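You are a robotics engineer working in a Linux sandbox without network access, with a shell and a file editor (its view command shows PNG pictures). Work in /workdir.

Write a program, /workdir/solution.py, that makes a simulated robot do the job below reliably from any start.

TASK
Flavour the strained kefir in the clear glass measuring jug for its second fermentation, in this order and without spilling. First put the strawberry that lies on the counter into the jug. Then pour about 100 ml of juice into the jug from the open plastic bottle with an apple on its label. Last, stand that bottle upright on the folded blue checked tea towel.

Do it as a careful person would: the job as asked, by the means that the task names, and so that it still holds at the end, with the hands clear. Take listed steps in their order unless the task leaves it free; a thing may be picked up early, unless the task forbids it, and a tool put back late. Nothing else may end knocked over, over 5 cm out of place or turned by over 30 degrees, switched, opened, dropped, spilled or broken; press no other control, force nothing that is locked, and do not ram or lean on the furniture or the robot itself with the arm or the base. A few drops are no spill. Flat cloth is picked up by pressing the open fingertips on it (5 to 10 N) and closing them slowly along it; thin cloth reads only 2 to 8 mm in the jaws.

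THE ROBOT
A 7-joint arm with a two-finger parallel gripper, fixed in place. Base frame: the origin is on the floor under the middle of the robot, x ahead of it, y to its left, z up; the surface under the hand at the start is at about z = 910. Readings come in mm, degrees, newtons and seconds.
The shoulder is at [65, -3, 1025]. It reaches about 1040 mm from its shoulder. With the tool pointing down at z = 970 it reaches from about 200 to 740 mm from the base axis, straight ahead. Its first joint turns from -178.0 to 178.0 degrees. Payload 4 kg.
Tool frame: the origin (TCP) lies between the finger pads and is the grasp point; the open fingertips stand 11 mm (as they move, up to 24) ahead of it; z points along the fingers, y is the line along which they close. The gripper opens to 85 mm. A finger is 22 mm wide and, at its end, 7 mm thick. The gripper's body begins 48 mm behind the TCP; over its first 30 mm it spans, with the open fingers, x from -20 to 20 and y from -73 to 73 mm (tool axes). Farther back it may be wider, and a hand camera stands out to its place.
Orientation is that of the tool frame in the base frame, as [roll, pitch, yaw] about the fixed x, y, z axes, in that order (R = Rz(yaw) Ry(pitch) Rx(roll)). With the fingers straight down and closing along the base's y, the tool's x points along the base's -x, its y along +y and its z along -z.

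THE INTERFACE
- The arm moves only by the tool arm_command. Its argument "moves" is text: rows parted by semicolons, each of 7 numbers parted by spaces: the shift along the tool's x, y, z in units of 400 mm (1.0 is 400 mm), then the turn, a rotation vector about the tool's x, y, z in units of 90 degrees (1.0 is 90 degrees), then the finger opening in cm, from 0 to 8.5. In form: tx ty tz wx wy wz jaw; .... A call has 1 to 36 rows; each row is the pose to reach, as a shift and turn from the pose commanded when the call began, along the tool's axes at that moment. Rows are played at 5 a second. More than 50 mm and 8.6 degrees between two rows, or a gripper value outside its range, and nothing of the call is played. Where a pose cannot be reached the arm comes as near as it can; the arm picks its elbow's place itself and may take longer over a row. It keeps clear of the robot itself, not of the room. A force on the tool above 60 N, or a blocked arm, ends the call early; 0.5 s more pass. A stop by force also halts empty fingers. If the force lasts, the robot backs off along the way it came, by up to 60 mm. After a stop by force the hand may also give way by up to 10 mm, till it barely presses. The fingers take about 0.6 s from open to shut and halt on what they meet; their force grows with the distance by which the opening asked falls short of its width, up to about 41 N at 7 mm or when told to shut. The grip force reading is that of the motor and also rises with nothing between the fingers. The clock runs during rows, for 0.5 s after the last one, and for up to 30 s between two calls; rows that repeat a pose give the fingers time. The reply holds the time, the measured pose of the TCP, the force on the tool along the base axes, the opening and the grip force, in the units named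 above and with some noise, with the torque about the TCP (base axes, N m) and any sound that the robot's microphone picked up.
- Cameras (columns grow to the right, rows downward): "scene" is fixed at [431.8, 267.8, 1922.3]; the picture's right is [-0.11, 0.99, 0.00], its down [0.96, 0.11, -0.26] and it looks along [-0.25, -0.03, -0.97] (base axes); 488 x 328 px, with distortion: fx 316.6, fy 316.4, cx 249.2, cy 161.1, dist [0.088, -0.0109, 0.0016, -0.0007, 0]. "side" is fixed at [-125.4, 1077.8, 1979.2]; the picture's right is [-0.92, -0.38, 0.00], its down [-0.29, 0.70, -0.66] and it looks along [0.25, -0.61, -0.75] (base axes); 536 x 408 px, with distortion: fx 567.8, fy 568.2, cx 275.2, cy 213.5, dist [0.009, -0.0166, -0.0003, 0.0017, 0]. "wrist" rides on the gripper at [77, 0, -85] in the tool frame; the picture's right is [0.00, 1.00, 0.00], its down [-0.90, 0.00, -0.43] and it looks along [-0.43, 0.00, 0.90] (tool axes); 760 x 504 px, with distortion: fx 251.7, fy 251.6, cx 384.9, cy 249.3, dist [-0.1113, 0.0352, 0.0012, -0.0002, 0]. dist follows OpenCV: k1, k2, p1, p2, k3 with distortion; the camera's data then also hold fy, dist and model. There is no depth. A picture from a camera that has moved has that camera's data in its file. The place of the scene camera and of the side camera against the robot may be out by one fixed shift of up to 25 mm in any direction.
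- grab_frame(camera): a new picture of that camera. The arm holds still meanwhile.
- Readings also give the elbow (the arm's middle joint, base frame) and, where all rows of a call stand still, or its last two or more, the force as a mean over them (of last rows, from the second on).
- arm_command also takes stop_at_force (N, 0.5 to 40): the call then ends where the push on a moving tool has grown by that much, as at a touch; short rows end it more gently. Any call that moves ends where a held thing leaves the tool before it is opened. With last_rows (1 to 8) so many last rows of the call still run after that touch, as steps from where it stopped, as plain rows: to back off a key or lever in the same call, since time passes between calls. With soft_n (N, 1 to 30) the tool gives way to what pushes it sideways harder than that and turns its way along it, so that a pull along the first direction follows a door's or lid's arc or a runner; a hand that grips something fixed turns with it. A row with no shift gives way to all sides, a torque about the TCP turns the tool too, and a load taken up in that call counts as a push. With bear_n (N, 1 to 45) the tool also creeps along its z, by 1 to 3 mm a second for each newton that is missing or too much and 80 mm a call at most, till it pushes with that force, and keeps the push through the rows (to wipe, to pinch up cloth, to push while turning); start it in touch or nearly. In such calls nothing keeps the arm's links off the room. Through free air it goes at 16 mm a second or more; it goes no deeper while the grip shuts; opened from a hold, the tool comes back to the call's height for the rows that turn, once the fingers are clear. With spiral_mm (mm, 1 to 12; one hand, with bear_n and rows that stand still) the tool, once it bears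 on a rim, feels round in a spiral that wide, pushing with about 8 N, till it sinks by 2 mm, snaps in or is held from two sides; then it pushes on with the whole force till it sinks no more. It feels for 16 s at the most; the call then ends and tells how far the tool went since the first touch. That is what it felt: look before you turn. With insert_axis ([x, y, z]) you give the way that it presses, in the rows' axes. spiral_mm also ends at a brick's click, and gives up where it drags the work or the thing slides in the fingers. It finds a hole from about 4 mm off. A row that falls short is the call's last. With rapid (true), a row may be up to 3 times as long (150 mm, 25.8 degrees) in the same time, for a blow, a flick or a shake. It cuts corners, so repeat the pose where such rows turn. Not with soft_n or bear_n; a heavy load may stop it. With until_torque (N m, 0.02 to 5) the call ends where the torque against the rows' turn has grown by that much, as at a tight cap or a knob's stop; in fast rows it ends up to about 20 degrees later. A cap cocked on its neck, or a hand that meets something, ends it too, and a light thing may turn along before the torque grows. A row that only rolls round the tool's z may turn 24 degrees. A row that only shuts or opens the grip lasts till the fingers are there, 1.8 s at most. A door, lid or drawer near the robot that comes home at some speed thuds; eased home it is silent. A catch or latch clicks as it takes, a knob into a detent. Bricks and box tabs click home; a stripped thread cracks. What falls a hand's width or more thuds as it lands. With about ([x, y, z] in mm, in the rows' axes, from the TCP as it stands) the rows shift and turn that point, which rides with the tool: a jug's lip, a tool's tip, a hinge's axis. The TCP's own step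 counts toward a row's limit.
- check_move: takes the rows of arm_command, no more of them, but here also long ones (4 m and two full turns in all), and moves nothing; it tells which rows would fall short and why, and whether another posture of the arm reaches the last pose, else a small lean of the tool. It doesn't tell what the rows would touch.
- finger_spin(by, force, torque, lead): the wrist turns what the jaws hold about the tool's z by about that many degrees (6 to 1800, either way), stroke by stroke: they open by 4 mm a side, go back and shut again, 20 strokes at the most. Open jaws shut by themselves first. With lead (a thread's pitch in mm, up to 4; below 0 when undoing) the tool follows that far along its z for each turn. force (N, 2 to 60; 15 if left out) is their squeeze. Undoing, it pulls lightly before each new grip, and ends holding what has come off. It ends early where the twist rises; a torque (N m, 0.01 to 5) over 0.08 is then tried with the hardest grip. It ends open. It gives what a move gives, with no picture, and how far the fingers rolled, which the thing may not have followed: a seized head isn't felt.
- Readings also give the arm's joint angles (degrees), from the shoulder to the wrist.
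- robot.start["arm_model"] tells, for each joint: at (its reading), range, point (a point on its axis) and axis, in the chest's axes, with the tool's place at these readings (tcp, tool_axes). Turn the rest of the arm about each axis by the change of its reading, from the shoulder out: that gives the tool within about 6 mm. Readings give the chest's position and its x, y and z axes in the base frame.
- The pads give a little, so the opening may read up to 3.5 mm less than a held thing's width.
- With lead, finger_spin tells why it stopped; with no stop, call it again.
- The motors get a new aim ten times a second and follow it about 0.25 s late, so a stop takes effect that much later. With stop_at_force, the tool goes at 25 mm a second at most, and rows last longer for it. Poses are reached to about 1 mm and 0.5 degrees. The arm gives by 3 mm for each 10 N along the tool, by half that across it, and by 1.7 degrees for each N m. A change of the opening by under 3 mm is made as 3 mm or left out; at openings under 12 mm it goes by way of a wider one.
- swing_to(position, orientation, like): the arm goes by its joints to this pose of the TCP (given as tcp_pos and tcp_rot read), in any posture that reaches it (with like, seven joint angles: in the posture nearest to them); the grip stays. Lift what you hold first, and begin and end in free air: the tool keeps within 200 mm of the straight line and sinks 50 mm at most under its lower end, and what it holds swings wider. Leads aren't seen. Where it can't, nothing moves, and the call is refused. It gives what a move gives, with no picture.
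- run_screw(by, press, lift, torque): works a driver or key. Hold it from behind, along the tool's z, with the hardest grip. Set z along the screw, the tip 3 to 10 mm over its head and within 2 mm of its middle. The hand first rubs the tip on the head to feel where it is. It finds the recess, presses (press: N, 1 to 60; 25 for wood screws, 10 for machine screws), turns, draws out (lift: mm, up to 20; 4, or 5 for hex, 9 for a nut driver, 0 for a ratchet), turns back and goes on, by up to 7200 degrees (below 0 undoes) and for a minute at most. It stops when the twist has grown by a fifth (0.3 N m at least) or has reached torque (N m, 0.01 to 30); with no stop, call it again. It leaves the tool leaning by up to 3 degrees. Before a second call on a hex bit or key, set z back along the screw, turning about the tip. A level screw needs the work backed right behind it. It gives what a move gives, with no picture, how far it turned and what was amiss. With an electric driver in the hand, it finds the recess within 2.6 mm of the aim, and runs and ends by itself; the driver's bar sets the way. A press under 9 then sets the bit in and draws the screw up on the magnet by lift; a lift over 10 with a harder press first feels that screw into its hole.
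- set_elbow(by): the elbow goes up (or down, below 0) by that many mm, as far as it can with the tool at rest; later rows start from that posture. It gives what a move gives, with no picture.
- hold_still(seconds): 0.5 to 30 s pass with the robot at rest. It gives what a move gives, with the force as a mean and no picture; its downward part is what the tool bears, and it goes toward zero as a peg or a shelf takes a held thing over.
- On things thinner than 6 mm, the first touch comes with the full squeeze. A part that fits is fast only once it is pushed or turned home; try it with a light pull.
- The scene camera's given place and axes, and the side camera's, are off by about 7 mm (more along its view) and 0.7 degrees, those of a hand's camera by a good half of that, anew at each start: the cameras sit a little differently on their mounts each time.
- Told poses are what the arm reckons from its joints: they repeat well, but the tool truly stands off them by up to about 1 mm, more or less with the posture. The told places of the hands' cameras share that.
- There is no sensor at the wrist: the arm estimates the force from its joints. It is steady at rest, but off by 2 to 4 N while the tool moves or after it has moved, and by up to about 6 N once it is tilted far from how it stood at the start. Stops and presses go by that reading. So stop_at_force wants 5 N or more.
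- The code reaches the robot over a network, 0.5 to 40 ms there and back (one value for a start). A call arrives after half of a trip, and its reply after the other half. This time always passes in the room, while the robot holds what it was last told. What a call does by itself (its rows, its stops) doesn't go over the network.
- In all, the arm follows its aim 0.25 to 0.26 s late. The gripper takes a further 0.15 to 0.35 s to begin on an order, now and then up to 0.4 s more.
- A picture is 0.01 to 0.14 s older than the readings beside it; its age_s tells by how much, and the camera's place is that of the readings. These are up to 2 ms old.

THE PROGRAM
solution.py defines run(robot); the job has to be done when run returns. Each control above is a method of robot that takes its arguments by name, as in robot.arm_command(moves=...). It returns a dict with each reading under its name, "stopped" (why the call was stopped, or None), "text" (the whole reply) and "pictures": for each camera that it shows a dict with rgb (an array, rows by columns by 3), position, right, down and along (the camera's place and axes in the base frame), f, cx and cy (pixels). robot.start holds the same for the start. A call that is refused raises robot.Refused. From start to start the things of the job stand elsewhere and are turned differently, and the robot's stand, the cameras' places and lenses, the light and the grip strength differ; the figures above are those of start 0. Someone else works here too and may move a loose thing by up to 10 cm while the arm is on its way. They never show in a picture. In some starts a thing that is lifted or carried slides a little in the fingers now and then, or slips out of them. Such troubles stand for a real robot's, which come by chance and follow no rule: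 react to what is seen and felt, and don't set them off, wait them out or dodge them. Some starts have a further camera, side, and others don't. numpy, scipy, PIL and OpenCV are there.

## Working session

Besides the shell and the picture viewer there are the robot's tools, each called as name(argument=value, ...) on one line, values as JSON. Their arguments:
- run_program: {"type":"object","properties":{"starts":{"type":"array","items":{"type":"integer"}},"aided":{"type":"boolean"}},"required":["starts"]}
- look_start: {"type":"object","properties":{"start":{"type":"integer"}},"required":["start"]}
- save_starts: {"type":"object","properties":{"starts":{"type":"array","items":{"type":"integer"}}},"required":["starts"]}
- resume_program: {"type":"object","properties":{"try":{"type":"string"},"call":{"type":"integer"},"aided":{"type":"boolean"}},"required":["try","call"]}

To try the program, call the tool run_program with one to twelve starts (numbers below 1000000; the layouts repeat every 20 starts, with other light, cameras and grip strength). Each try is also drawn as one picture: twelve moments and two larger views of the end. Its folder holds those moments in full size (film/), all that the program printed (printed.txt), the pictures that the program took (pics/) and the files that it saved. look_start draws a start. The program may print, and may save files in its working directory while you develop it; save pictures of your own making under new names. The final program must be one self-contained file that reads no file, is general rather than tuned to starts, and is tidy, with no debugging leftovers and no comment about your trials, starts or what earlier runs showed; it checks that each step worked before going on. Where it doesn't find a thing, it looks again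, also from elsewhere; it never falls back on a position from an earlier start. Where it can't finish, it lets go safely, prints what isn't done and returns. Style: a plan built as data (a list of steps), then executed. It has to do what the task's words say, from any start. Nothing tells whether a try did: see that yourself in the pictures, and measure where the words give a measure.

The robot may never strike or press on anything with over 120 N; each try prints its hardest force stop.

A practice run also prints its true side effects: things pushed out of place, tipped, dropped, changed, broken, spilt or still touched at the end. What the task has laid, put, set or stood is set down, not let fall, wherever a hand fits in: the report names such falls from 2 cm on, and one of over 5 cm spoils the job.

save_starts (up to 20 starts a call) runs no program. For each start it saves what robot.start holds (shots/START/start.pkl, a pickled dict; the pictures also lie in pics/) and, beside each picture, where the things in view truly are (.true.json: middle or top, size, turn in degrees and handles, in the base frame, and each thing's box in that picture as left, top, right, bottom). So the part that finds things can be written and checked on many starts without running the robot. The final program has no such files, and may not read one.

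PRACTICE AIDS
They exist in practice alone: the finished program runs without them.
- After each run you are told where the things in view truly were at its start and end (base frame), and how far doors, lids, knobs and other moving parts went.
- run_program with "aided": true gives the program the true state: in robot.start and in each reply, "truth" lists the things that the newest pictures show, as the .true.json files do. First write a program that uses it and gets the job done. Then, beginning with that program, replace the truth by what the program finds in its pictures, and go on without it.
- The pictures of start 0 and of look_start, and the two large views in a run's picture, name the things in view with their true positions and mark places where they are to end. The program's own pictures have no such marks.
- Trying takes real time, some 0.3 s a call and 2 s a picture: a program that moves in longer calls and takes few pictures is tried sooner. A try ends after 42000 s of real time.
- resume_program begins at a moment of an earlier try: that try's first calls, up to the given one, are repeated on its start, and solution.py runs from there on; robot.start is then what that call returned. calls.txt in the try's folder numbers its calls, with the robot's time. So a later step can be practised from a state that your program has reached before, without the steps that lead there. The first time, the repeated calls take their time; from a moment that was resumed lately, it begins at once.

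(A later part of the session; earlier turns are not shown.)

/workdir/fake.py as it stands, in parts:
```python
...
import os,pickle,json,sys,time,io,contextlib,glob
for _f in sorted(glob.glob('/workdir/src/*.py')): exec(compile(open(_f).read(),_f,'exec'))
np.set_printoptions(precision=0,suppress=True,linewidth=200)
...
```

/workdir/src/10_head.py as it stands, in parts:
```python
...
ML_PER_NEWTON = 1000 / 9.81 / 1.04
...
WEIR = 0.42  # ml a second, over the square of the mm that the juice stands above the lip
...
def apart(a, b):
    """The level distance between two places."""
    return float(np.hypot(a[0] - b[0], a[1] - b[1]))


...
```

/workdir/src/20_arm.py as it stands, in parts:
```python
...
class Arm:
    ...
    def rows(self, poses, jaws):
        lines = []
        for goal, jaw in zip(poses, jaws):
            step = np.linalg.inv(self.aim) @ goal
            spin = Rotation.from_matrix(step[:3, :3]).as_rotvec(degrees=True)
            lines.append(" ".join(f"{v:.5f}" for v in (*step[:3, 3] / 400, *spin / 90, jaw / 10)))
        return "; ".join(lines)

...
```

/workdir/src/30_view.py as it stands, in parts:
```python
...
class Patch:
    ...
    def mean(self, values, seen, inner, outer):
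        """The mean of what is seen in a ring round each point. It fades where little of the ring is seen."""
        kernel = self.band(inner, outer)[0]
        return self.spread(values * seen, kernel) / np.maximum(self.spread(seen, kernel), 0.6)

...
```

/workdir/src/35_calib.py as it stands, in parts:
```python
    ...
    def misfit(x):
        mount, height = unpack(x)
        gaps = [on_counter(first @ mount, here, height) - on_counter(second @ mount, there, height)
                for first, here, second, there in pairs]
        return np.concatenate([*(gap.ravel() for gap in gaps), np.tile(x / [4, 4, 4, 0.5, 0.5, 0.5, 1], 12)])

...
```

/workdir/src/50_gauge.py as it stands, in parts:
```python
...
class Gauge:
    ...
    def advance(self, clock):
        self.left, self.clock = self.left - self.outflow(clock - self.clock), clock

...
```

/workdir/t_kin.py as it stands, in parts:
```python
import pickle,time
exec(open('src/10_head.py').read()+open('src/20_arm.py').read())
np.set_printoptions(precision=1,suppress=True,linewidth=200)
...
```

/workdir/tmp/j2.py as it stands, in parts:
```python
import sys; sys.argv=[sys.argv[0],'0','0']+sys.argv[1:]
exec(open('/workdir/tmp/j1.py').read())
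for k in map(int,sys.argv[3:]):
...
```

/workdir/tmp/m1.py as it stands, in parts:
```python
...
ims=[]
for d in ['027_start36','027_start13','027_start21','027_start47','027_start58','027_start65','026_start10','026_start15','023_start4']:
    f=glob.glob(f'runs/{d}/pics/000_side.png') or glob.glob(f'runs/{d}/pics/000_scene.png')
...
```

```bash
cd /workdir && cat src/10* src/45*
```

```text
"""Flavour the kefir: strawberry into the jug, 100 ml of juice after it, bottle onto the tea towel.

Lengths are in mm, angles in degrees, forces in N and volumes in ml. Places are in the base frame.
"""
import contextlib
import copy
import itertools
from collections import Counter, namedtuple

import cv2
import numpy as np
from scipy.optimize import least_squares
from scipy.spatial.transform import Rotation

UP = np.array([0.0, 0.0, 1.0])
NOMINAL_COUNTER = 910.0
JUICE_WANTED, JUICE_SLACK = 100.0, 15.0
ML_PER_NEWTON = 1000 / 9.81 / 1.04
JUG_ML_PER_MM = 6.9
WEIR = 0.42  # ml a second, over the square of the mm that the juice stands above the lip

BERRY_MIDDLE = 15.0
JUG_HEIGHT, JUG_RADIUS = 96.0, 62.0
KEFIR_HEIGHT, KEFIR_RADIUS = 45.0, 45.7
BOTTLE_HEIGHT, BOTTLE_HALF, MOUTH_RADIUS, WALL = 233.0, 36.5, 17.0, 0.8
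LABEL_BOTTOM, LABEL_TOP = 33.5, 133.5
RING_HEIGHT, RING_RADIUS = 217.0, 20.0
TOWEL_HEIGHT, TOWEL_SIDE = 17.0, 154.0

# Outlines for keeping clear: upright cylinders, each as (radius, height).
JUG_OUTLINE = ((92.0, JUG_HEIGHT), (112.0, 85.0))
BOTTLE_OUTLINE = ((45.0, 160.0), (34.0, 190.0), (23.0, BOTTLE_HEIGHT))
MAST = (-59.0, 174.0, 62.0, 1600.0)  # x, y, radius and top, with the clearance that the robot keeps

GRIP_HEIGHT, CARRY_HEIGHT, SAFE_TILT = 88.0, 135.0, 45.0
OPEN, BERRY_OPENING, BERRY_GRIP, BOTTLE_GRIP = 85.0, 56.0, 28.3, 60.0


class Setback(Exception):
    """A step did not work, and may be tried again."""


class NoWay(Setback):
    """None of the moves that were considered can be made from here."""


# ---------------------------------------------------------------- geometry

def unit(v):
    v = np.asarray(v, float)
    return v / np.linalg.norm(v, axis=-1, keepdims=True)


def heading(angle):
    return np.array([np.cos(np.radians(angle)), np.sin(np.radians(angle)), 0.0])


def bearing(v):
    return float(np.degrees(np.arctan2(v[1], v[0])))


def wrap(angle):
    return (angle + 180.0) % 360.0 - 180.0


def shortfall(value, wanted):
    return np.maximum(0.0, wanted - value)


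def apart(a, b):
    """The level distance between two places."""
    return float(np.hypot(a[0] - b[0], a[1] - b[1]))


def pose(position=(0, 0, 0), rotation=None):
    matrix = np.eye(4)
    matrix[:3, 3] = position
    if rotation is not None:
        matrix[:3, :3] = rotation
    return matrix


def turn(axis, angle):
    """A pose that turns about the x, y or z axis."""
    return pose(rotation=cv2.Rodrigues(np.eye(3)["xyz".index(axis)] * np.radians(angle))[0])


def shifted(start, by):
    return pose(by) @ start


def carry(frame, points):
    return np.asarray(points, float) @ frame[:3, :3].T + frame[:3, 3]


def aimed(position, azimuth, dip):
    """The tool pointing along an azimuth and dipped below the horizon, its camera on the upper side."""
    level = pose(rotation=[[0, 0, 1], [0, -1, 0], [1, 0, 0]])
    return pose(position) @ turn("z", azimuth) @ turn("y", dip) @ level


def between(start, end, step=40.0, angle=7.0):
    """Poses along the straight way from one pose to another, without the first."""
    spin = cv2.Rodrigues(start[:3, :3].T @ end[:3, :3])[0].ravel()
    way = end[:3, 3] - start[:3, 3]
    count = int(max(1, np.ceil(np.linalg.norm(way) / step), np.ceil(np.degrees(np.linalg.norm(spin)) / angle)))
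    return [pose(start[:3, 3] + way * share, start[:3, :3] @ cv2.Rodrigues(spin * share)[0])
            for share in np.arange(1, count + 1) / count]


def through(start, waypoints, step=40.0, angle=7.0):
    ends = [start, *waypoints]
    return [p for a, b in zip(ends, ends[1:]) for p in between(a, b, step, angle)]


def circle(radius, count=48):
    return radius * np.array([heading(a) for a in np.arange(count) * 360 / count])


def hand_balls(jaw):
    """The hand as balls (x, y, z, radius) in the tool frame."""
    tip = np.interp(jaw, [0, 35, 68, 85], [24, 20, 15, 11])
    knuckle = np.interp(jaw, [0, 35, 85], [35, 50, 73])
    balls = [(0, 0, -70, 24), (-42, 0, -104, 24), (80, 0, -103, 22)]
    balls += [(0, 0, z, 41) for z in range(-130, -290, -30)]
    for s in (-1, 1):
        balls += [(x, s * (jaw / 2 + 5), z, 8) for x in (-5, 5) for z in np.linspace(tip - 8, -24, 4)]
        balls += [(x, s * (knuckle - 10), tip - 52, 13) for x in (-8, 8)]
        balls += [(x, s * 55, z, 14) for x in (-8, 8) for z in (tip - 75, tip - 97)]
        balls += [(0, s * (jaw / 4 + 12), -48, 20), (0, s * 26, -82, 22), (58, s * 26, -156, 26)]
    return np.array(balls, float)


def bottle_shape(height):
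    """The bottle's section is a superellipse: half its width at a height, and its exponent."""
    return (np.interp(height, [143, 155, 170, 207], [BOTTLE_HALF, 35, 30, 16]),
            np.interp(height, [143, 200], [3.35, 2]))


def bottle_wall(height, ways):
    """Points of the bottle's wall at a height, in level directions. Its frame has the origin under its middle."""
    half, power = bottle_shape(height)
    return half * ways / (np.abs(ways) ** power).sum(axis=-1, keepdims=True) ** (1 / power) + height * UP


def bottle_balls():
    """The bottle's skin as small balls in its own frame."""
    points = np.vstack([bottle_wall(z, circle(1, 16)) for z in np.linspace(0, BOTTLE_HEIGHT, 20)])
    return np.column_stack([points, np.full(len(points), 3.0)])


def bottle_core():
    """The bottle as a row of large balls in its own frame."""
    return np.array([(0, 0, z, bottle_shape(z)[0] + 5) for z in range(30, 230, 20)])


def moved_balls(frame, balls):
    balls = np.asarray(balls, float)
    return np.column_stack([carry(frame, balls[:, :3]), balls[:, 3]])


def lowest(frame, balls):
    """The height of the lowest point of balls that ride in a frame."""
    return float((carry(frame, balls[:, :3])[:, 2] - balls[:, 3]).min())


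def gap_to(balls, cylinders):
    """The least gap between balls and upright cylinders (x, y, radius, top)."""
    least = np.inf
    for x, y, radius, top in cylinders:
        out, over = np.hypot(balls[:, 0] - x, balls[:, 1] - y) - radius, balls[:, 2] - top
        gap = np.hypot(np.maximum(out, 0), np.maximum(over, 0)) + np.minimum(np.maximum(out, over), 0)
        least = min(least, (gap - balls[:, 3]).min())
    return least




# ---------------------------------------------------------------- the bottle in the hand

WALL_HEIGHTS = np.arange(40, 195, 0.25)


def on_wall(view, image, bottle, spread, side=0.0):
    """An image's values on the bottle's far wall, or on that of another side: a row for each height."""
    ways = np.array([heading(side + angle) for angle in np.linspace(-spread, spread, 25)])
    return view.sample(image, carry(bottle, bottle_wall(WALL_HEIGHTS[:, None, None], ways)))[0]


def rises(values, below, above):
    """At each height of the wall, the mean over some mm above it less the mean over some mm below it."""
    below, above, at = int(4 * below), int(4 * above), np.arange(len(values))
    sums = np.cumsum(values[np.clip(np.arange(-below, len(values) + above), 0, at[-1])], axis=0)
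    return (sums[at + below + above] - sums[at + below]) / above - (sums[at + below] - sums[at]) / below


def juice_edge(view, bottle):
    """The height on the far wall where the dark red juice ends against the inside of the label, or None."""
    red, warm, light = (np.median(on_wall(view, image, bottle, 27), axis=1)
                        for image in (view.red, view.warm, view.light))
    ending = -rises(ramp(red, -0.02, 0.15), 30, 15)
    ending += (WALL_HEIGHTS < LABEL_TOP) * rises(ramp(light - warm - np.median(light[:200]), 0.3, 0.8), 30, 5)
    edge = rises(light - warm, 3, 3) * (np.abs(WALL_HEIGHTS - WALL_HEIGHTS[np.argmax(ending)]) < 6)
    return WALL_HEIGHTS[np.argmax(edge)] if ending.max() > 0.4 and edge.max() > 0.25 else None


def far_label_edge(view, bottle, juice):
    """The height on the far wall, above the juice, where the cool white of the label ends, or None."""
    edge = np.quantile(rises(on_wall(view, view.warm, bottle, 60), 2, 2), 0.35, axis=1)
    edge = np.minimum(edge, 0.06 + 0.2 * edge) - 0.001 * np.abs(WALL_HEIGHTS - LABEL_TOP)
    edge *= (WALL_HEIGHTS > juice + 5) & (WALL_HEIGHTS < LABEL_TOP + 4)
    return WALL_HEIGHTS[np.argmax(edge)] if edge.max() > 0.03 else None


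def near_label_edge(view, bottle):
    """The height on the near wall where the label ends, or None. It is less exact, but shows in a full bottle too."""
    edge = np.median(rises(on_wall(view, view.warm, bottle, 40, side=180), 3, 3), axis=1)
    edge *= (WALL_HEIGHTS > GRIP_HEIGHT) & (WALL_HEIGHTS < LABEL_TOP + 7)
    return WALL_HEIGHTS[np.argmax(edge)] if edge.max() > 0.13 else None


def ring_height(view, bottle):
    """The height at which the near side of the neck's ring shows, or None. It comes into view after a long slide."""
    heights, axis = np.arange(RING_HEIGHT - 120, RING_HEIGHT + 60, 0.5), bottle[:3, 2]
    arc = carry(bottle, (RING_RADIUS - 1) * np.array([heading(angle) for angle in range(120, 241, 5)]))
    yellow = ring_colour(view) ** 2
    band = np.minimum(*(contrast(view, yellow, np.outer(heights, axis), arc, [way * axis]) for way in (-5, 5)))
    return heights[np.argmax(band)] if band.max() > 0.38 else None


class Hold:
    """How the bottle sits in the fingers, and how high the juice stands in it where that is under the label's top."""

    def __init__(self, tool, bottle):
        self.pose, self.level = np.linalg.inv(tool) @ bottle, None

    def follow(self, view, tool):
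        """Tells by the ring or the label's top how far the bottle has slid. If it is upright, reads the level too."""
        bottle = tool @ self.pose
        ring, near = ring_height(view, bottle), near_label_edge(view, bottle)
        if ring:
            slide, self.level = RING_HEIGHT - ring, None
        elif bottle[2, 2] < 0.99:
            slide = shortfall(near or LABEL_TOP, LABEL_TOP)
        else:
            juice = juice_edge(view, bottle)
            far = juice and far_label_edge(view, bottle, juice)
            if far and near and abs(far - near) > 7 and far - juice < 18:
                far = None
            slide = LABEL_TOP - (far or near or LABEL_TOP)
            self.level = far and juice + slide
        self.pose = self.pose @ pose(-slide * UP)

    def is_firm(self):
        """Whether the pads still lie on the flat faces, near the bottle's middle of mass."""
        return np.linalg.inv(self.pose)[2, 3] < GRIP_HEIGHT + 25

    @property
    def content(self):
        return self.level and bottle_room(0, self.level - BOTTLE_HEIGHT)
```

```bash
cd /workdir && cat > tmp/pd.py <<'EOF'
import sys,re,glob,json,numpy as np
def load(pat='0[2-9]*'):
    out=[]
    for d in sorted(glob.glob('/workdir/runs/'+pat)):
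        try: t=open(d+'/printed.txt').read()
        except: continue
        if 'GAUGE' not in t or '  g t ' not in t: continue
        a,b=t.split('GAUGE',1); g=re.match(r' ([\d.]+) first (\d+) tilt ([\d.]+)',b).groups()
        L=lambda s:[int(x) for x in re.findall(r'HOLD \[.*?\] level [\d.]+ (\d+)',s)]
        lines=a.split('\n'); rows=[]; start=None
        for i,l in enumerate(lines):
            m=re.match(r'\d+ (\w+) (\S+) t ([\d.]+) (\[.*?\]) F (\[.*?\])',l)
            if not m: continue
            if 'meter' in m[2]:
                if m[1].startswith('hold'):
                    gm=re.match(r'\s+g t ([\d.]+) tilt ([\d.]+) vol ([\d.-]+)',lines[i+1])
                    if gm: rows.append(('w',float(m[3]),json.loads(m[5]),float(gm[2]),float(gm[3])))
                else: rows.append(('m',float(m[3]),json.loads(m[5]),None,None))
            elif not rows: start=float(m[3])
        be,af=L(a),L(b.split('GAUGE')[0])
        out.append(dict(name=d.split('/')[-1],start=start,rows=rows,gauge=float(g[0]),first=int(g[1]),before=be[-1] if be else None,after=sorted(af)[len(af)//2] if af else None,befs=be,afs=af))
    return out
if __name__=='__main__':
    for r in load(*sys.argv[1:]):
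        s=''; prev=None
        for k,t,F,tilt,vol in r['rows']:
            if k=='m': prev=None; continue
            if prev is None: s+=' |%.1f:'%tilt
            else: s+=' %d%s'%(round((F[2]-prev[2])*98),'*' if np.hypot(F[0]-prev[0],F[1]-prev[1])>0.09 else '')
            prev=F
        print(r['name'][:3],r['name'][9:].rjust(3),'G %3.0f first %d'%(r['gauge'],r['first']),'L',r['before'],r['after'],r['before'] and r['after'] and r['before']-r['after'],s)
EOF
python3 tmp/pd.py '0[1-9]*'
```

```text
021  16 G 107 first 690 L 681 557 124  |69.4: -4* 2 |73.0: 1 -2 |75.5: 7* 2 |77.3: 12 7 8 5 |78.8: 8 8 3 4 6 |79.5:
021   2 G  99 first 615 L 576 494 82  |76.2: 14* -1 |77.8: 1 1 |79.3: 8 7 6 |80.7: 12 8 7 6 4 |81.3: 5 3
022   2 G 101 first 618 L 577 489 88  |76.1: 2 2 |77.8: 4 1 |79.3: 6 6 5 |80.7: 11 9 6 6 4 |81.3: 5 5
023  11 G  99 first 674 L 650 577 73  |70.9: -1 2 |73.8: 1 0 |75.9: 6 5 2 |77.5: 8 7 6 3 6 |78.7: 6 5 4 5
023  12 G 100 first 638 L 628 528 100  |72.4: 1 0 |74.9: -1 2 |76.7: 3 0 |78.2: 9 6 6 1 5 |79.7: 11 11 10 3 2 4 4
023   3 G 100 first 577 L 577 482 95  |75.2: 0* -1 0 |77.0: 0 -1 |78.4: 3 0 |79.8: 9 5 4 3 |81.3: 8 7 6 5 3 3 |81.9: 5
023   4 G 101 first 580 L 577 485 92  |75.2: 5 2 |77.0: 2 -1 |78.4: 3 3 |79.8: 8 3 7 2 4 |81.3: 6 5 3 2 8 |81.9: 7
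023   5 G 101 first 646 L 617 542 75  |73.1: 2 1 |75.4: 0 5* -1 2 |77.1: 7 4 4 |78.6: 7 7 5 5 3 |79.7: 9 5 4 2
023   6 G 100 first 516 L 520 426 94  |77.4: 8 0 |78.8: -3 -1 |80.2: 0 1 |81.7: 7 6 4 5 |83.1: 8 8 3 4 3 |83.7: 7 5
023   7 G 101 first 537 L 531 436 95  |77.0: 0 2 |78.5: -1 0 |79.9: -1 -1 |81.3: 10 6 5 3 4 |82.7: 10 4 10 6 0 |83.3:
026  10 G 100 first 506 L 520 418 102  |77.4: 0 1 |78.8: -1 -2 |80.2: 5 3 |81.7: 9 4 2 0 |83.1: 8 6 3 3 4 |84.1: 10 3 7
026  12 G 100 first 630 L 628 519 109  |72.4: -29* 2 0 |74.9: -1 -1 |76.7: 8* 0 0 |78.2: 7 7 4 2 |79.7: 9 11 8 8 2 |80.3: 7
026  14 G 100 first 518 L 507 425 82  |77.8: 2 1 |79.2: 2 -2 |80.7: 6 3 |82.0: 7 4 5 4 7 |83.5: 10 10 4 3 2 0 -2
026  15 G 100 first 615 L 627 519 108  |72.5: -1 0 |75.0: 0 1 |76.8: 2 -1 |78.3: 6 4 3 5 |79.7: 10 6 5 4 2 |80.6: 3 5 7
026  17 G 100 first 515 L 514 424 90  |77.6: 0 0 |79.0: -2 0 |80.4: 4 0 |81.8: 8 3 7 4 1 |83.2: 7 6 6 3 5 |83.9: 3
026  18 G 101 first 554 L 557 455 102  |76.0: -1 -2 |77.7: 2 -1 |79.1: 2 0 |80.5: 5 6 4 4 |81.9: 10* 9 6 6 4 4 |82.5: 6 5
026  19 G  99 first 694 L None 592 None  |65.9: 2 -2 |70.5: -1 4 |73.5: 0 6 |75.7: 6 3 7 |77.3: 10 8 8 5 6 |78.0: 2 7
026  29 G 100 first 587 L 577 484 93  |75.2: 2 -2 |77.0: 4 -1 |78.4: 3 2 |79.8: 9 7 5 4 3 |81.3: 1 8 6 4 2 2 5 2
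027  13 G 101 first 652 L 549 541 8  |76.3: 2 2 |77.9: 14 5 5 5 4 |79.3: 7 8 2 8 0 6
027  20 G  99 first 522 L 507 423 84  |77.8: 2 -1 |79.2: 1 0 |80.7: 1 2 |82.0: 9 9 5 3 4 |83.5: 11 8 7 6 1
027  21 G  99 first 564 L 550 459 91  |76.3: 3 3 |77.9: 2 -1 |79.3: -1 4 |80.7: 11 4 6 6 4 |82.1: 11 5 10 5 6
027  28 G  99 first 642 L None 536 None  |65.9: -1* 0 1 |70.5: 0 0 |73.5: 0 0 |75.7: -2 2 |77.3: 6 5 6 1 |78.8: 7 9 5 2 4 |79.7: 1 1 2
027  47 G  99 first 484 L 490 390 100  |78.4: -11* 0 -3 |79.8: -2 0 |81.2: 0 1 |82.6: 8 4 3 7 |84.0: 10 4 7 4 3 |84.8: 8 6
027  58 G  99 first 564 L 569 461 108  |75.5: 0 -1 |77.2: -1 1 |78.7: 2 -1 |80.1: 6 7 2 5 |81.5: 8 6 6 5 2 |82.2: 10 8
027  65 G 102 first 519 L 520 422 98  |77.4: -27* 0 -1 |78.8: -1 0 |80.2: 3 4 |81.7: 7 3 4 4 |83.1: 11 8 4 4 5 |83.7: 6 7
028  13 G 100 first 660 L None 564 None  |68.2: 1 -1 |72.0: -7* -1 2 |74.5: 0 -1 |76.5: 5 5 |78.0: 8 7 7 5 7 |79.2: 8 5 5 3
028  31 G 102 first 638 L None 545 None  |68.2: -1 -2 |72.0: 0 -1 |74.5: 0 0 |76.5: 3 4 |78.0: 6 4 5 4 |79.4: 12 8 4 5 5 |80.1: 4
028  33 G 100 first 662 L None 565 None  |68.2: -1 1 |72.0: 6 -1 |74.5: 3 0 |76.5: 6 5 4 3 |78.0: 6 4 2 3 3 |79.1: 2 7 5 5
028  36 G  99 first 591 L None 498 None  |68.2: 1 -1 |72.0: 4* -2 -2 |74.5: 2 0 |76.5: -12 -6 |78.0: 4 4 |79.4: 6 4 3 4 |80.8: 12 8 6 3 3 |81.5: 3
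028  37 G 100 first 562 L 546 453 93  |76.4: -5* 2 -1 |78.0: -1 1 |79.4: 3 2 |80.8: 9 7 3 7 8 |82.2: 10 4 6 6 5
028  56 G  99 first 474 L 490 385 105  |78.4: 3 -1 |79.8: -1 -2 |81.2: 2 2 |82.6: 5 4 1 |84.0: 12 5 5 5 4 |85.1: 9 6 3
029  26 G 100 first 690 L None 577 None  |68.2: 4* 1 -1 |72.0: -5 1 |74.5: 6 1 |76.5: 6 7 4 10 |78.0: 11 7 7 9 3 6 6
029  27 G 100 first 662 L None 559 None  |68.2: 2 0 |72.0: 3 -2 |74.5: 2 0 |76.5: -57* 5 4 |78.0: 7* 6 6 3 2 |79.1: 6 8 4 2
030  22 G 101 first 652 L None 562 None  |68.2: -3* 1 0 |72.0: 4 -1 |74.5: 12* -2 2 |76.5: 5 3 |78.0: 21* 6 4 2 6 |79.4: 11 7 5 6 7
030  35 G  99 first 659 L None 562 None  |68.2: -1 0 |72.0: -1 -1 |74.5: -3 2 |76.5: 6 4 4 |78.0: 6 6 7 4 3 |79.2: 7 6 5 4
030  41 G 102 first 686 L None 575 None  |68.2: 4 -3 |72.0: 1 -4 |74.5: 0 5 |76.5: 11 6 5 2 |78.0: 5 7 9 6 5 |78.7:
030  76 G  99 first 653 L None 546 None  |68.2: -3 -1 |72.0: -5 0 |74.5: -3 -4 |76.5: 3 6 |78.0: 12 4 4 7 5 |79.3: 6 7 2 3 4
031 100 G  98 first 682 L None 577 None  |68.2: -5 -1 |72.0: 2 -2 |74.5: 7 2 |76.5: 7 5 4 4 |78.0: 8 4 3 5 3 |78.7:
031 101 G 101 first 500 L 502 408 94  |78.0: 0 -1 |79.4: 1 2 |80.8: 1 1 |82.2: 8 5 4 3 |83.6: 9 7 7 4 4 2 |84.2: 4 6
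031 102 G 101 first 557 L 494 405 89  |68.2: 2 -1 |72.0: -2 -1 |74.5: 2 3 |76.5: -1 -1 |78.0: 0 -3 |79.4: 4 3 |80.8: 8 7 4 3 4 |82.2: 8 6 7 3 4 4 4
031 103 G 102 first 638 L None 534 None  |68.2: -2 2 |72.0: 1 -1 |74.5: -2 2 |76.5: 2 1 |78.0: 7 6 4 5 |79.4: 9 8 5 6 4 |80.1: 10
031 104 G  99 first 547 L 547 458 89  |76.4: 0 -2 |77.9: 0 -2 |79.4: 4 2 |80.8: 6 5 5 4 2 |82.2: 6 7 4 4 5 |82.8: 8
031 105 G 102 first 567 L 554 467 87  |76.1: 2 -1 |77.7: 0 0 |79.2: 3 2 |80.6: 7 6 7 3 5 |82.0: 11 8 5 5 7 2 3
031 106 G 100 first 660 L None 558 None  |68.2: 4 0 |72.0: -4 2 |74.5: -1 -1 |76.5: 6 2 |78.0: 14 5 8 3 3 |79.2: 8 7 6 5
031 107 G  99 first 668 L None 569 None  |68.2: -24* 1 -3 |72.0: -1 2 |74.5: 3 3 |76.5: 9 3 2 5 |78.0: 7 6 3 4 2 |78.9: 8 5 6
031 108 G 100 first 542 L 505 440 65  |77.9: 0 -1 |79.3: 2 0 |80.7: 1 -1 |82.1: 14 8 6 5 6 4 |82.8: 5 3 2
031 109 G  99 first 540 L 541 451 90  |76.7: -2 1 |78.2: -1 1 |79.6: 2 3 |81.0: 5 6 4 3 |82.4: 9 8 7 5 4 3 |83.0: 5
032 102 G  99 first 485 L 491 398 93  |78.3: 0 -1 |79.8: 1 -1 |81.2: 0 1 |82.6: 7 5 4 4 |84.0: 9 7 7 3 4 |84.7: 9 5
032 109 G  99 first 525 L 537 436 101  |76.8: 0 1 |78.3: -1 1 |79.7: 1 0 |81.1: 6 3 5 |82.5: 8 8 6 4 4 4 |83.3: 5 2 3
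032  21 G  98 first 546 L 552 448 104  |76.2: -2 1 |77.8: 0 1 |79.2: -3 0 |80.6: 9 4 6 4 |82.0: 7 5 5 4 3 |82.8: 4 4
033 102 G 100 first 485 L 490 388 102  |78.4: -1 0 |79.8: 0 -1 |81.2: 3 3 |82.6: 6 4 2 3 |84.0: 13 11 6 6 6 |84.7: 4 5
033 104 G 100 first 567 L 546 475 71  |76.4: 14* 1 1 |78.0: -2 3 |79.4: 2 1 |80.8: 11 8 7 5 3 |82.0: 6 2 2 3 3
033 109 G  98 first 540 L 537 451 86  |76.8: 5 -1 |78.3: -2 0 |79.7: 1 1 |81.1: 8 6 4 5 4 |82.5: 9 7 5 2 4 |83.1:
```

```bash
cd /workdir && cat > tmp/pe.py <<'EOF'
import sys; sys.path.insert(0,'/workdir/tmp'); sys.path.insert(0,'/workdir')
import numpy as np, functools
src=''.join(open('/workdir/src/'+f).read() for f in ('10_head.py','50_gauge.py'))
exec(src)
_br=bottle_room
@functools.lru_cache(None)
def bottle_room(t,h=0.): return _br(t,h)
from pd import load
runs=load('0[1-9]*')
def replay(r,G,**k):
    rows=r['rows']; c,d=(r['before'],30) if r['before'] and r['name'] not in('031_start102','027_start13') else (640,50)
    tilts=[x[3] for x in rows if x[0]=='w']
    g=G(c,d,tilts[0],r['start'],**k)
    for i,(kind,t,F,tilt,vol) in enumerate(rows):
        if kind=='m': g.moved(t,rows[i+1][3])
        else: g.weigh(t,np.array(F))
    return g.volume(0.8)
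class Blur(Gauge):
    def __init__(s,c,d,t,clock,sigma=8,weir=WEIR,scale=4,power=2.5):
        super().__init__(c,d,t,clock); s.gone=0; s.sigma=sigma; s.weir=weir; s.grid=s.first.copy(); s.scale=scale; s.power=power
    def outflow(self, seconds):
        room = bottle_room(self.tilt)
        excess, area = np.maximum(self.left - room, 0), (bottle_room(self.tilt, 4) - room) / 4
        return excess - excess / (1 + self.weir / area ** 2 * excess * seconds)
    def weigh(self, clock, force):
        self.advance(clock - 0.25)
        earlier = self.tares if apart(force, self.force) < 0.09 else []
        tare = force[2] * ML_PER_NEWTON + self.left
        if earlier:
            self.misfit += self.power * np.log1p(((tare - np.mean(earlier, axis=0)) / self.scale) ** 2)
        self.force, self.tares = force, [*earlier, tare]
    def moved(s,clock,tilt):
        super().moved(clock,tilt)
        s.gone=s.volume(0)
        w=np.exp(s.misfit.min()-s.misfit)
        K=(1+((s.grid[:,None]-s.left)/s.sigma)**2/4)**-2.5
        s.misfit=-np.log(K@w); s.first=s.grid.copy(); s.left=s.grid.copy()
    def volume(s,later): return s.gone+super().volume(later)
if __name__=='__main__':
    ok=[r for r in runs if r['before'] and r['after'] and r['name'] not in('031_start102','027_start13')]
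    L=np.array([r['before']-r['after'] for r in ok])
    V={'old':[replay(r,Gauge) for r in ok]}
    for sg in (4,8,14,25): V['blur%d'%sg]=[replay(r,Blur,sigma=sg) for r in ok]
    for w in (0.6,0.9):
        for sg in (8,14): V['w%.1f b%d'%(w,sg)]=[replay(r,Blur,sigma=sg,weir=w) for r in ok]
    for k,v in V.items():
        e=np.array(v)-L; print(k.ljust(10),'mean %.1f sd %.1f max %.0f min %.0f'%(e.mean(),e.std(),e.max(),e.min()),'corr %.2f'%np.corrcoef(v,L)[0,1])
    for i,r in enumerate(ok): print(r['name'].ljust(13),r['before'],L[i],*['%4.0f'%v[i] for v in V.values()])
EOF
python3 tmp/pe.py; head -c 1500 runs/031_start108/calls.txt
```

```text
old        mean 7.8 sd 11.2 max 35 min -9 corr 0.31
blur4      mean 7.7 sd 9.5 max 25 min -11 corr 0.59
blur8      mean 8.3 sd 9.8 max 27 min -13 corr 0.56
blur14     mean 8.7 sd 10.3 max 28 min -14 corr 0.52
blur25     mean 8.7 sd 10.6 max 29 min -15 corr 0.50
w0.6 b8    mean 12.0 sd 10.0 max 31 min -10 corr 0.55
w0.6 b14   mean 12.4 sd 10.5 max 32 min -11 corr 0.52
w0.9 b8    mean 17.6 sd 10.4 max 36 min -6 corr 0.54
w0.9 b14   mean 18.6 sd 11.2 max 39 min -7 corr 0.50
021_start16   681 124  124  116  116  115  115  121  121  129  130
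021_start2    576 82  110  107  109  110  111  113  114  118  121
022_start2    577 88  107  108  110  110  111  113  114  119  121
023_start11   650 73   99   97   98   98   98  101  101  106  107
023_start12   628 100  100  107  110  111  111  116  117  127  129
023_start3    577 95  100   99   98   98   97  102  101  107  107
023_start4    577 92  101  103  101  100  101  104  103  108  108
023_start5    617 75  101   99   99  100  100  103  103  108  109
023_start6    520 94  100  101  101  102  102  105  105  110  111
023_start7    531 95  101   96   98  100  103  102  104  106  110
026_start10   520 102  100  112  110  108  108  114  112  120  118
026_start12   628 109  100  106  111  113  115  115  118  122  127
026_start14   507 82  100  104  102  101  101  105  104  111  110
026_start15   627 108  100   98   96   94   93   98   97  102  101
026_start17   514 90  100   98   96   94   91   99   97  104  101
026_start18   557 102  101  107  111  114  115  118  121  130  135
026_start29   577 93  100   96   95   95   95   99   99  104  105
027_start20   507 84   99   97  100  102  102  104  106  110  113
027_start21   550 91   99  100  104  106  107  108  110  113  116
027_start47   490 100   99   99  100  101  101  103  104  108  109
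027_start58   569 108   99  102  106  109  110  110  112  116  118
027_start65   520 98  102  108  110  111  111  114  115  120  121
028_start37   546 93  100   97   98   99   99  101  102  104  106
028_start56   490 105   99  103  103  102  101  106  105  111  111
031_start101  502 94  101  102  102  103  103  106  106  111  112
031_start104  547 89   99  102  101  102  103  105  106  111  112
031_start105  554 87  101  103  105  106  106  109  110  115  116
031_start108  505 65  100   84   84   83   83   87   87   92   93
031_start109  541 90   99  103  104  104  103  107  107  113  114
032_start102  491 93   99  100  103  105  106  107  109  112  115
032_start109  537 101   99   97   94   93   91   97   95  101  100
032_start21   552 104   99   93   91   90   89   94   93   99   98
033_start102  490 102  100  117  116  115  114  120  119  127  127
033_start104  546 71  100   79   80   79   79   82   82   87   87
033_start109  537 86   98   94   94   94   95   97   97  101  102
1 2.9 s swing_to
2 5.7 s swing_to
3 8.5 s swing_to
4 8.6 s grab_frame
5 10.8 s swing_to
6 10.8 s grab_frame
7 13.1 s swing_to
8 13.1 s grab_frame
9 15.4 s swing_to
10 15.4 s grab_frame
11 22.4 s arm_command
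12 25.6 s swing_to
13 28.6 s swing_to
14 28.6 s grab_frame
15 31.5 s swing_to
16 32.3 s arm_command
17 32.3 s grab_frame
18 33.9 s arm_command
19 34.0 s grab_frame
20 35.6 s arm_command
21 36.8 s arm_command
22 38.7 s arm_command
23 41.0 s arm_command
24 43.9 s swing_to
25 44.6 s arm_command
26 44.7 s grab_frame
27 46.5 s arm_command
28 46.5 s grab_frame
29 48.6 s arm_command
30 49.7 s arm_command
31 52.1 s arm_command
32 52.1 s grab_frame
33 54.0 s arm_command
34 57.3 s swing_to
35 57.4 s grab_frame
36 61.6 s swing_to
37 64.8 s swing_to
38 68.0 s swing_to
39 68.8 s arm_command
40 68.8 s grab_frame
41 71.5 s arm_command
42 71.5 s grab_frame
43 74.1 s arm_command
44 74.2 s grab_frame
45 76.2 s arm_command
46 76.3 s grab_frame
47 78.2 s arm_command
48 80.5 s arm_command
49 80.5 s grab_frame
50 81.7 s arm_command
51 83.8 s arm_command
52 83.8 s grab_frame
53 89.1 s arm_command
54 89.2 s grab_frame
55 92.7 s arm_command
56 93.7 s hold_still
57 94.8 s hold_still
58 95.8 s hold_still
59 96.5 s arm_command
60 97.6 s hold_still
61 98.6 s hold_still
62 99.6 s hold_still
63 100.4 s arm_command
64 101.4 s hold_still
65 102.5 s hold_still
66 103.5 s hold_still
67 104.2 s arm_command
68 105.3 s hold_still
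69 106.3 s hold_still
70 107.4 s hold_still
71 108.4 s hold_still
72 109.5 s hold
```

```bash
cd /workdir && cat > tmp/pz.py <<'EOF'
import sys; sys.path.insert(0,'/workdir/tmp')
from pe import *
import json
for r in runs:
    try: log=json.load(open('/workdir/runs/%s/log.json'%r['name']))
    except: continue
    zs=[(round(e['poured']),e['truth']['strawberry']['centre'][2],e['truth']['strawberry'].get('tilt')) for e in log if 'strawberry' in e['now'] and e['truth']['strawberry']['centre'][2]>935 and e['carried']!='strawberry']
    b=[z[1] for z in zs if z[0]==0]; a=[z[1] for z in zs if z[0]>0]
    if zs: print(r['name'].ljust(13),'L',r['before'] and r['after'] and r['before']-r['after'],'blur %.0f'%replay(r,Blur,sigma=5),b,a)
EOF
python3 tmp/pz.py; python3 - <<'EOF'
import json
l=json.load(open('/workdir/runs/033_start104/log.json'))
print(json.dumps(l[-1]['truth'],indent=0)[:1500])
EOF
```

```text
021_start16   L 124 blur 116 [946.0, 946.0, 946.0, 946.0, 946.0, 946.0, 946.0, 946.0] [962.0, 962.0, 962.0, 962.0, 962.0]
021_start2    L 82 blur 108 [946.0, 946.0, 946.0, 946.0, 946.0, 946.0, 946.0, 946.0] [962.0, 962.0, 962.0, 962.0, 962.0, 962.0]
023_start11   L 73 blur 97 [946.0, 946.0, 946.0, 946.0, 946.0, 946.0, 946.0, 946.0] [959.0, 959.0, 959.0, 959.0, 959.0, 959.0]
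023_start12   L 100 blur 108 [947.0, 947.0, 947.0, 947.0, 947.0, 947.0, 947.0, 947.0] [960.0, 960.0, 960.0, 960.0, 960.0]
023_start3    L 95 blur 98 [946.0, 946.0, 946.0, 946.0, 946.0, 946.0, 946.0, 946.0] [960.0, 960.0, 960.0, 960.0, 960.0]
023_start4    L 92 blur 102 [946.0, 946.0, 946.0, 946.0, 946.0, 946.0, 946.0, 946.0] [961.0, 961.0, 961.0, 961.0, 961.0]
023_start5    L 75 blur 99 [946.0, 946.0, 946.0, 946.0, 946.0, 946.0, 946.0, 946.0] [960.0, 960.0, 960.0, 960.0, 960.0]
023_start6    L 94 blur 101 [946.0, 946.0, 946.0, 946.0, 946.0, 946.0, 946.0, 946.0] [960.0, 960.0, 960.0, 960.0, 960.0]
023_start7    L 95 blur 97 [946.0, 946.0, 946.0, 946.0, 946.0, 946.0, 946.0, 946.0] [952.0, 952.0, 952.0, 952.0, 952.0]
026_start10   L 102 blur 111 [946.0, 946.0, 946.0, 946.0, 946.0, 946.0, 946.0, 946.0] [963.0, 963.0, 963.0, 963.0, 963.0]
026_start12   L 109 blur 108 [946.0, 946.0, 946.0, 946.0, 946.0, 946.0, 946.0, 946.0] [961.0, 961.0, 961.0, 961.0, 961.0]
026_start14   L 82 blur 103 [946.0, 946.0, 946.0, 946.0, 946.0, 946.0, 946.0, 946.0] [959.0, 959.0, 959.0, 959.0, 959.0]
026_start15   L 108 blur 97 [946.0, 946.0, 946.0, 946.0, 946.0, 946.0, 946.0, 946.0] [960.0, 960.0, 960.0, 960.0, 960.0]
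026_start17   L 90 blur 98 [946.0, 946.0, 946.0, 946.0, 946.0, 946.0, 946.0, 946.0] [960.0, 960.0, 960.0, 960.0, 960.0]
026_start18   L 102 blur 108 [946.0, 946.0, 946.0, 946.0, 946.0, 946.0, 946.0, 946.0] [961.0, 961.0, 961.0, 961.0, 961.0]
026_start19   L None blur 99 [946.0, 946.0, 946.0, 946.0, 946.0, 946.0, 946.0, 946.0] [961.0, 961.0, 961.0, 961.0, 961.0, 961.0, 961.0]
026_start29   L 93 blur 96 [946.0, 946.0, 946.0, 946.0, 946.0, 946.0, 946.0, 946.0] [960.0, 960.0, 960.0, 960.0, 960.0]
027_start13   L 8 blur 96 [946.0, 946.0, 946.0, 946.0, 946.0, 946.0, 946.0, 946.0] [961.0, 961.0, 970.0, 970.0, 970.0, 970.0, 970.0, 970.0]
027_start20   L 84 blur 98 [946.0, 946.0, 946.0, 946.0, 946.0, 946.0, 946.0, 946.0] [958.0, 958.0, 958.0, 958.0, 958.0]
027_start21   L 91 blur 102 [947.0, 947.0, 947.0, 947.0, 947.0, 947.0, 947.0, 947.0, 947.0, 947.0, 947.0, 947.0, 947.0, 947.0, 947.0, 947.0] [959.0, 959.0, 959.0, 959.0, 959.0]
027_start28   L None blur 82 [946.0, 946.0, 946.0, 946.0, 946.0, 946.0, 946.0, 946.0] [959.0, 959.0, 959.0, 959.0, 959.0]
027_start47   L 100 blur 99 [946.0, 946.0, 946.0, 946.0, 946.0, 946.0, 946.0, 946.0] [952.0, 952.0, 952.0, 952.0, 952.0, 952.0, 952.0, 952.0, 952.0, 952.0, 952.0, 952.0, 952.0]
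027_start58   L 108 blur 104 [946.0, 946.0, 946.0, 946.0, 946.0, 946.0, 946.0, 946.0] [962.0, 962.0, 962.0, 962.0, 962.0]
027_start65   L 98 blur 109 [946.0, 946.0, 946.0, 946.0, 946.0, 946.0, 946.0, 946.0] [961.0, 961.0, 961.0, 961.0, 961.0]
028_start13   L None blur 98 [946.0, 946.0, 946.0, 946.0, 946.0, 946.0, 946.0, 946.0] [958.0, 958.0, 958.0, 958.0, 958.0, 958.0]
028_start31   L None blur 106 [946.0, 946.0, 946.0, 946.0, 946.0, 946.0, 946.0, 946.0] [960.0, 960.0, 960.0, 960.0, 960.0]
028_start33   L None blur 92 [946.0, 946.0, 946.0, 946.0, 946.0, 946.0, 946.0, 946.0] [958.0, 958.0, 958.0, 958.0, 958.0]
028_start36   L None blur 108 [946.0, 946.0, 946.0, 946.0, 946.0, 946.0, 946.0, 946.0] [961.0, 961.0, 961.0, 961.0, 961.0]
028_start37   L 93 blur 97 [946.0, 946.0, 946.0, 946.0, 946.0, 946.0, 946.0, 946.0] [959.0, 959.0, 959.0, 959.0, 959.0]
028_start56   L 105 blur 103 [946.0, 946.0, 946.0, 946.0, 946.0, 946.0, 946.0, 946.0] [962.0, 962.0, 962.0, 962.0, 962.0]
029_start26   L None blur 110 [946.0, 946.0, 946.0, 946.0, 946.0, 946.0, 946.0, 946.0, 946.0, 946.0, 946.0] [960.0, 960.0, 960.0, 960.0, 960.0]
029_start27   L None blur 99 [946.0, 946.0, 946.0, 946.0, 946.0, 946.0, 946.0, 946.0, 946.0, 946.0, 946.0] [962.0, 962.0, 962.0, 962.0, 962.0]
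030_start22   L None blur 104 [946.0, 946.0, 946.0, 946.0, 946.0, 946.0, 946.0, 946.0, 946.0, 946.0, 946.0, 946.0, 946.0] [961.0, 961.0, 961.0, 961.0, 961.0, 961.0, 961.0, 961.0]
030_start35   L None blur 98 [946.0, 946.0, 946.0, 946.0, 946.0, 946.0, 946.0, 946.0, 946.0, 946.0, 946.0, 946.0, 946.0, 946.0, 946.0, 946.0, 946.0, 946.0, 946.0, 946.0, 946.0, 946.0, 946.0, 946.0, 946.0, 946.0, 946.0, 946.0, 946.0, 946.0] [960.0, 960.0, 960.0, 960.0, 960.0, 960.0]
030_start41   L None blur 98 [946.0, 946.0, 946.0, 946.0, 946.0, 946.0, 946.0, 946.0, 946.0, 946.0, 946.0, 946.0, 946.0, 946.0, 946.0, 946.0] [961.0, 961.0, 961.0, 961.0, 961.0, 961.0]
030_start76   L None blur 93 [946.0, 946.0, 946.0, 946.0, 946.0, 946.0, 946.0, 946.0, 946.0, 946.0, 946.0, 946.0, 946.0, 946.0, 946.0] [960.0, 960.0, 960.0, 960.0, 960.0, 960.0]
032_start102  L 93 blur 101 [946.0, 946.0, 946.0, 946.0, 946.0, 946.0, 946.0, 946.0, 946.0, 946.0, 946.0, 946.0, 946.0, 946.0, 946.0] [961.0, 961.0, 961.0, 961.0, 961.0, 961.0]
032_start109  L 101 blur 96 [946.0, 946.0, 946.0, 946.0, 946.0, 946.0, 946.0, 946.0, 946.0] [961.0, 961.0, 961.0, 961.0, 961.0]
032_start21   L 104 blur 92 [946.0, 946.0, 946.0, 946.0, 946.0, 946.0, 946.0, 946.0, 946.0] [961.0, 961.0, 961.0, 961.0, 961.0]
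033_start102  L 102 blur 117 [946.0, 946.0, 946.0, 946.0, 946.0, 946.0, 946.0, 946.0, 946.0, 946.0, 946.0, 946.0, 946.0, 946.0, 946.0, 946.0, 946.0] [961.0, 961.0, 961.0, 961.0, 961.0]
033_start104  L 71 blur 79 [946.0, 946.0, 946.0, 946.0, 946.0, 946.0, 946.0, 946.0, 946.0, 946.0, 946.0, 946.0, 946.0, 946.0, 946.0, 946.0, 946.0] [958.0, 958.0, 958.0, 958.0, 958.0]
033_start109  L 86 blur 94 [946.0, 946.0, 946.0, 946.0, 946.0, 946.0, 946.0, 946.0, 946.0, 946.0, 946.0, 946.0, 946.0, 946.0, 946.0, 946.0, 946.0] [959.0, 959.0, 959.0, 959.0, 959.0]
{
"strawberry": {
"name": "strawberry",
"centre": [
489.0,
358.0,
958.0
],
"size": [
39.0,
34.0,
29.0
],
"yaw": -123.0,
"tilt": 44,
"foot_top_z": [
929.0,
986.0
]
},
"glass measuring jug": {
"name": "glass measuring jug",
"centre": [
515.0,
359.0,
958.0
],
"size": [
181.0,
124.0,
96.0
],
"yaw": 80.0,
"tilt": 0,
"foot_top_z": [
910.0,
1006.0
],
"handles": [
[
529.0,
443.0,
964.0
]
]
},
"apple juice bottle": {
"name": "apple juice bottle",
"centre": [
225.0,
395.0,
1043.0
],
"size": [
74.0,
74.0,
233.0
],
"yaw": 24.0,
"tilt": 0,
"foot_top_z": [
927.0,
1160.0
]
},
"folded tea towel": {
"name": "folded tea towel",
"centre": [
227.0,
393.0,
918.0
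],
"size": [
158.0,
164.0,
17.0
],
"yaw": -35.0,
"tilt": 0,
"foot_top_z": [
909.0,
927.0
]
},
"cotton string": {
"name": "cotton string",
"centre": [
719.0,
402.0,
911.0
],
"corners": [
[
756.0,
453.0,
911.0
],
[
675.0,
448.0,
911.0
],
[
665.0,
368.0,
911.0
],
[
720.0,
341.0,
911.0
]
],
"top_z": 911.0
},
"lid": {
"name": "lid",
"centre": [
849.0,
0.0,
917.0
],
"size": [
41.0,
41.0,
15.0
],
"yaw": -45.0,
"tilt": 0,
"foot_top_z": [
910.0,
925.0
]
},
"muslin jar cover": {
"name": "muslin jar cover",
"centre": [
792.0,
241.0,
910.0
],
"corners": [
[
903.0,
264.0,
910.0
],
[
768.0,
351.0,
910.0
],
[
681.0,
217.0,
910.0
],
[
815.0,
130.0,
910.0
]
],
"top_z": 910.0,
"own_corners": [
[
681.0,
217.0,
910.0
],
[
815.0,
130.0,
910.0
],
[
903.0,
264.0,
910.0
],
[
768.0,
351.0,
910.0
]
],
"lies_open": 1.0
},
"wooden spoon": {
"name": "wooden spoon",
"
```

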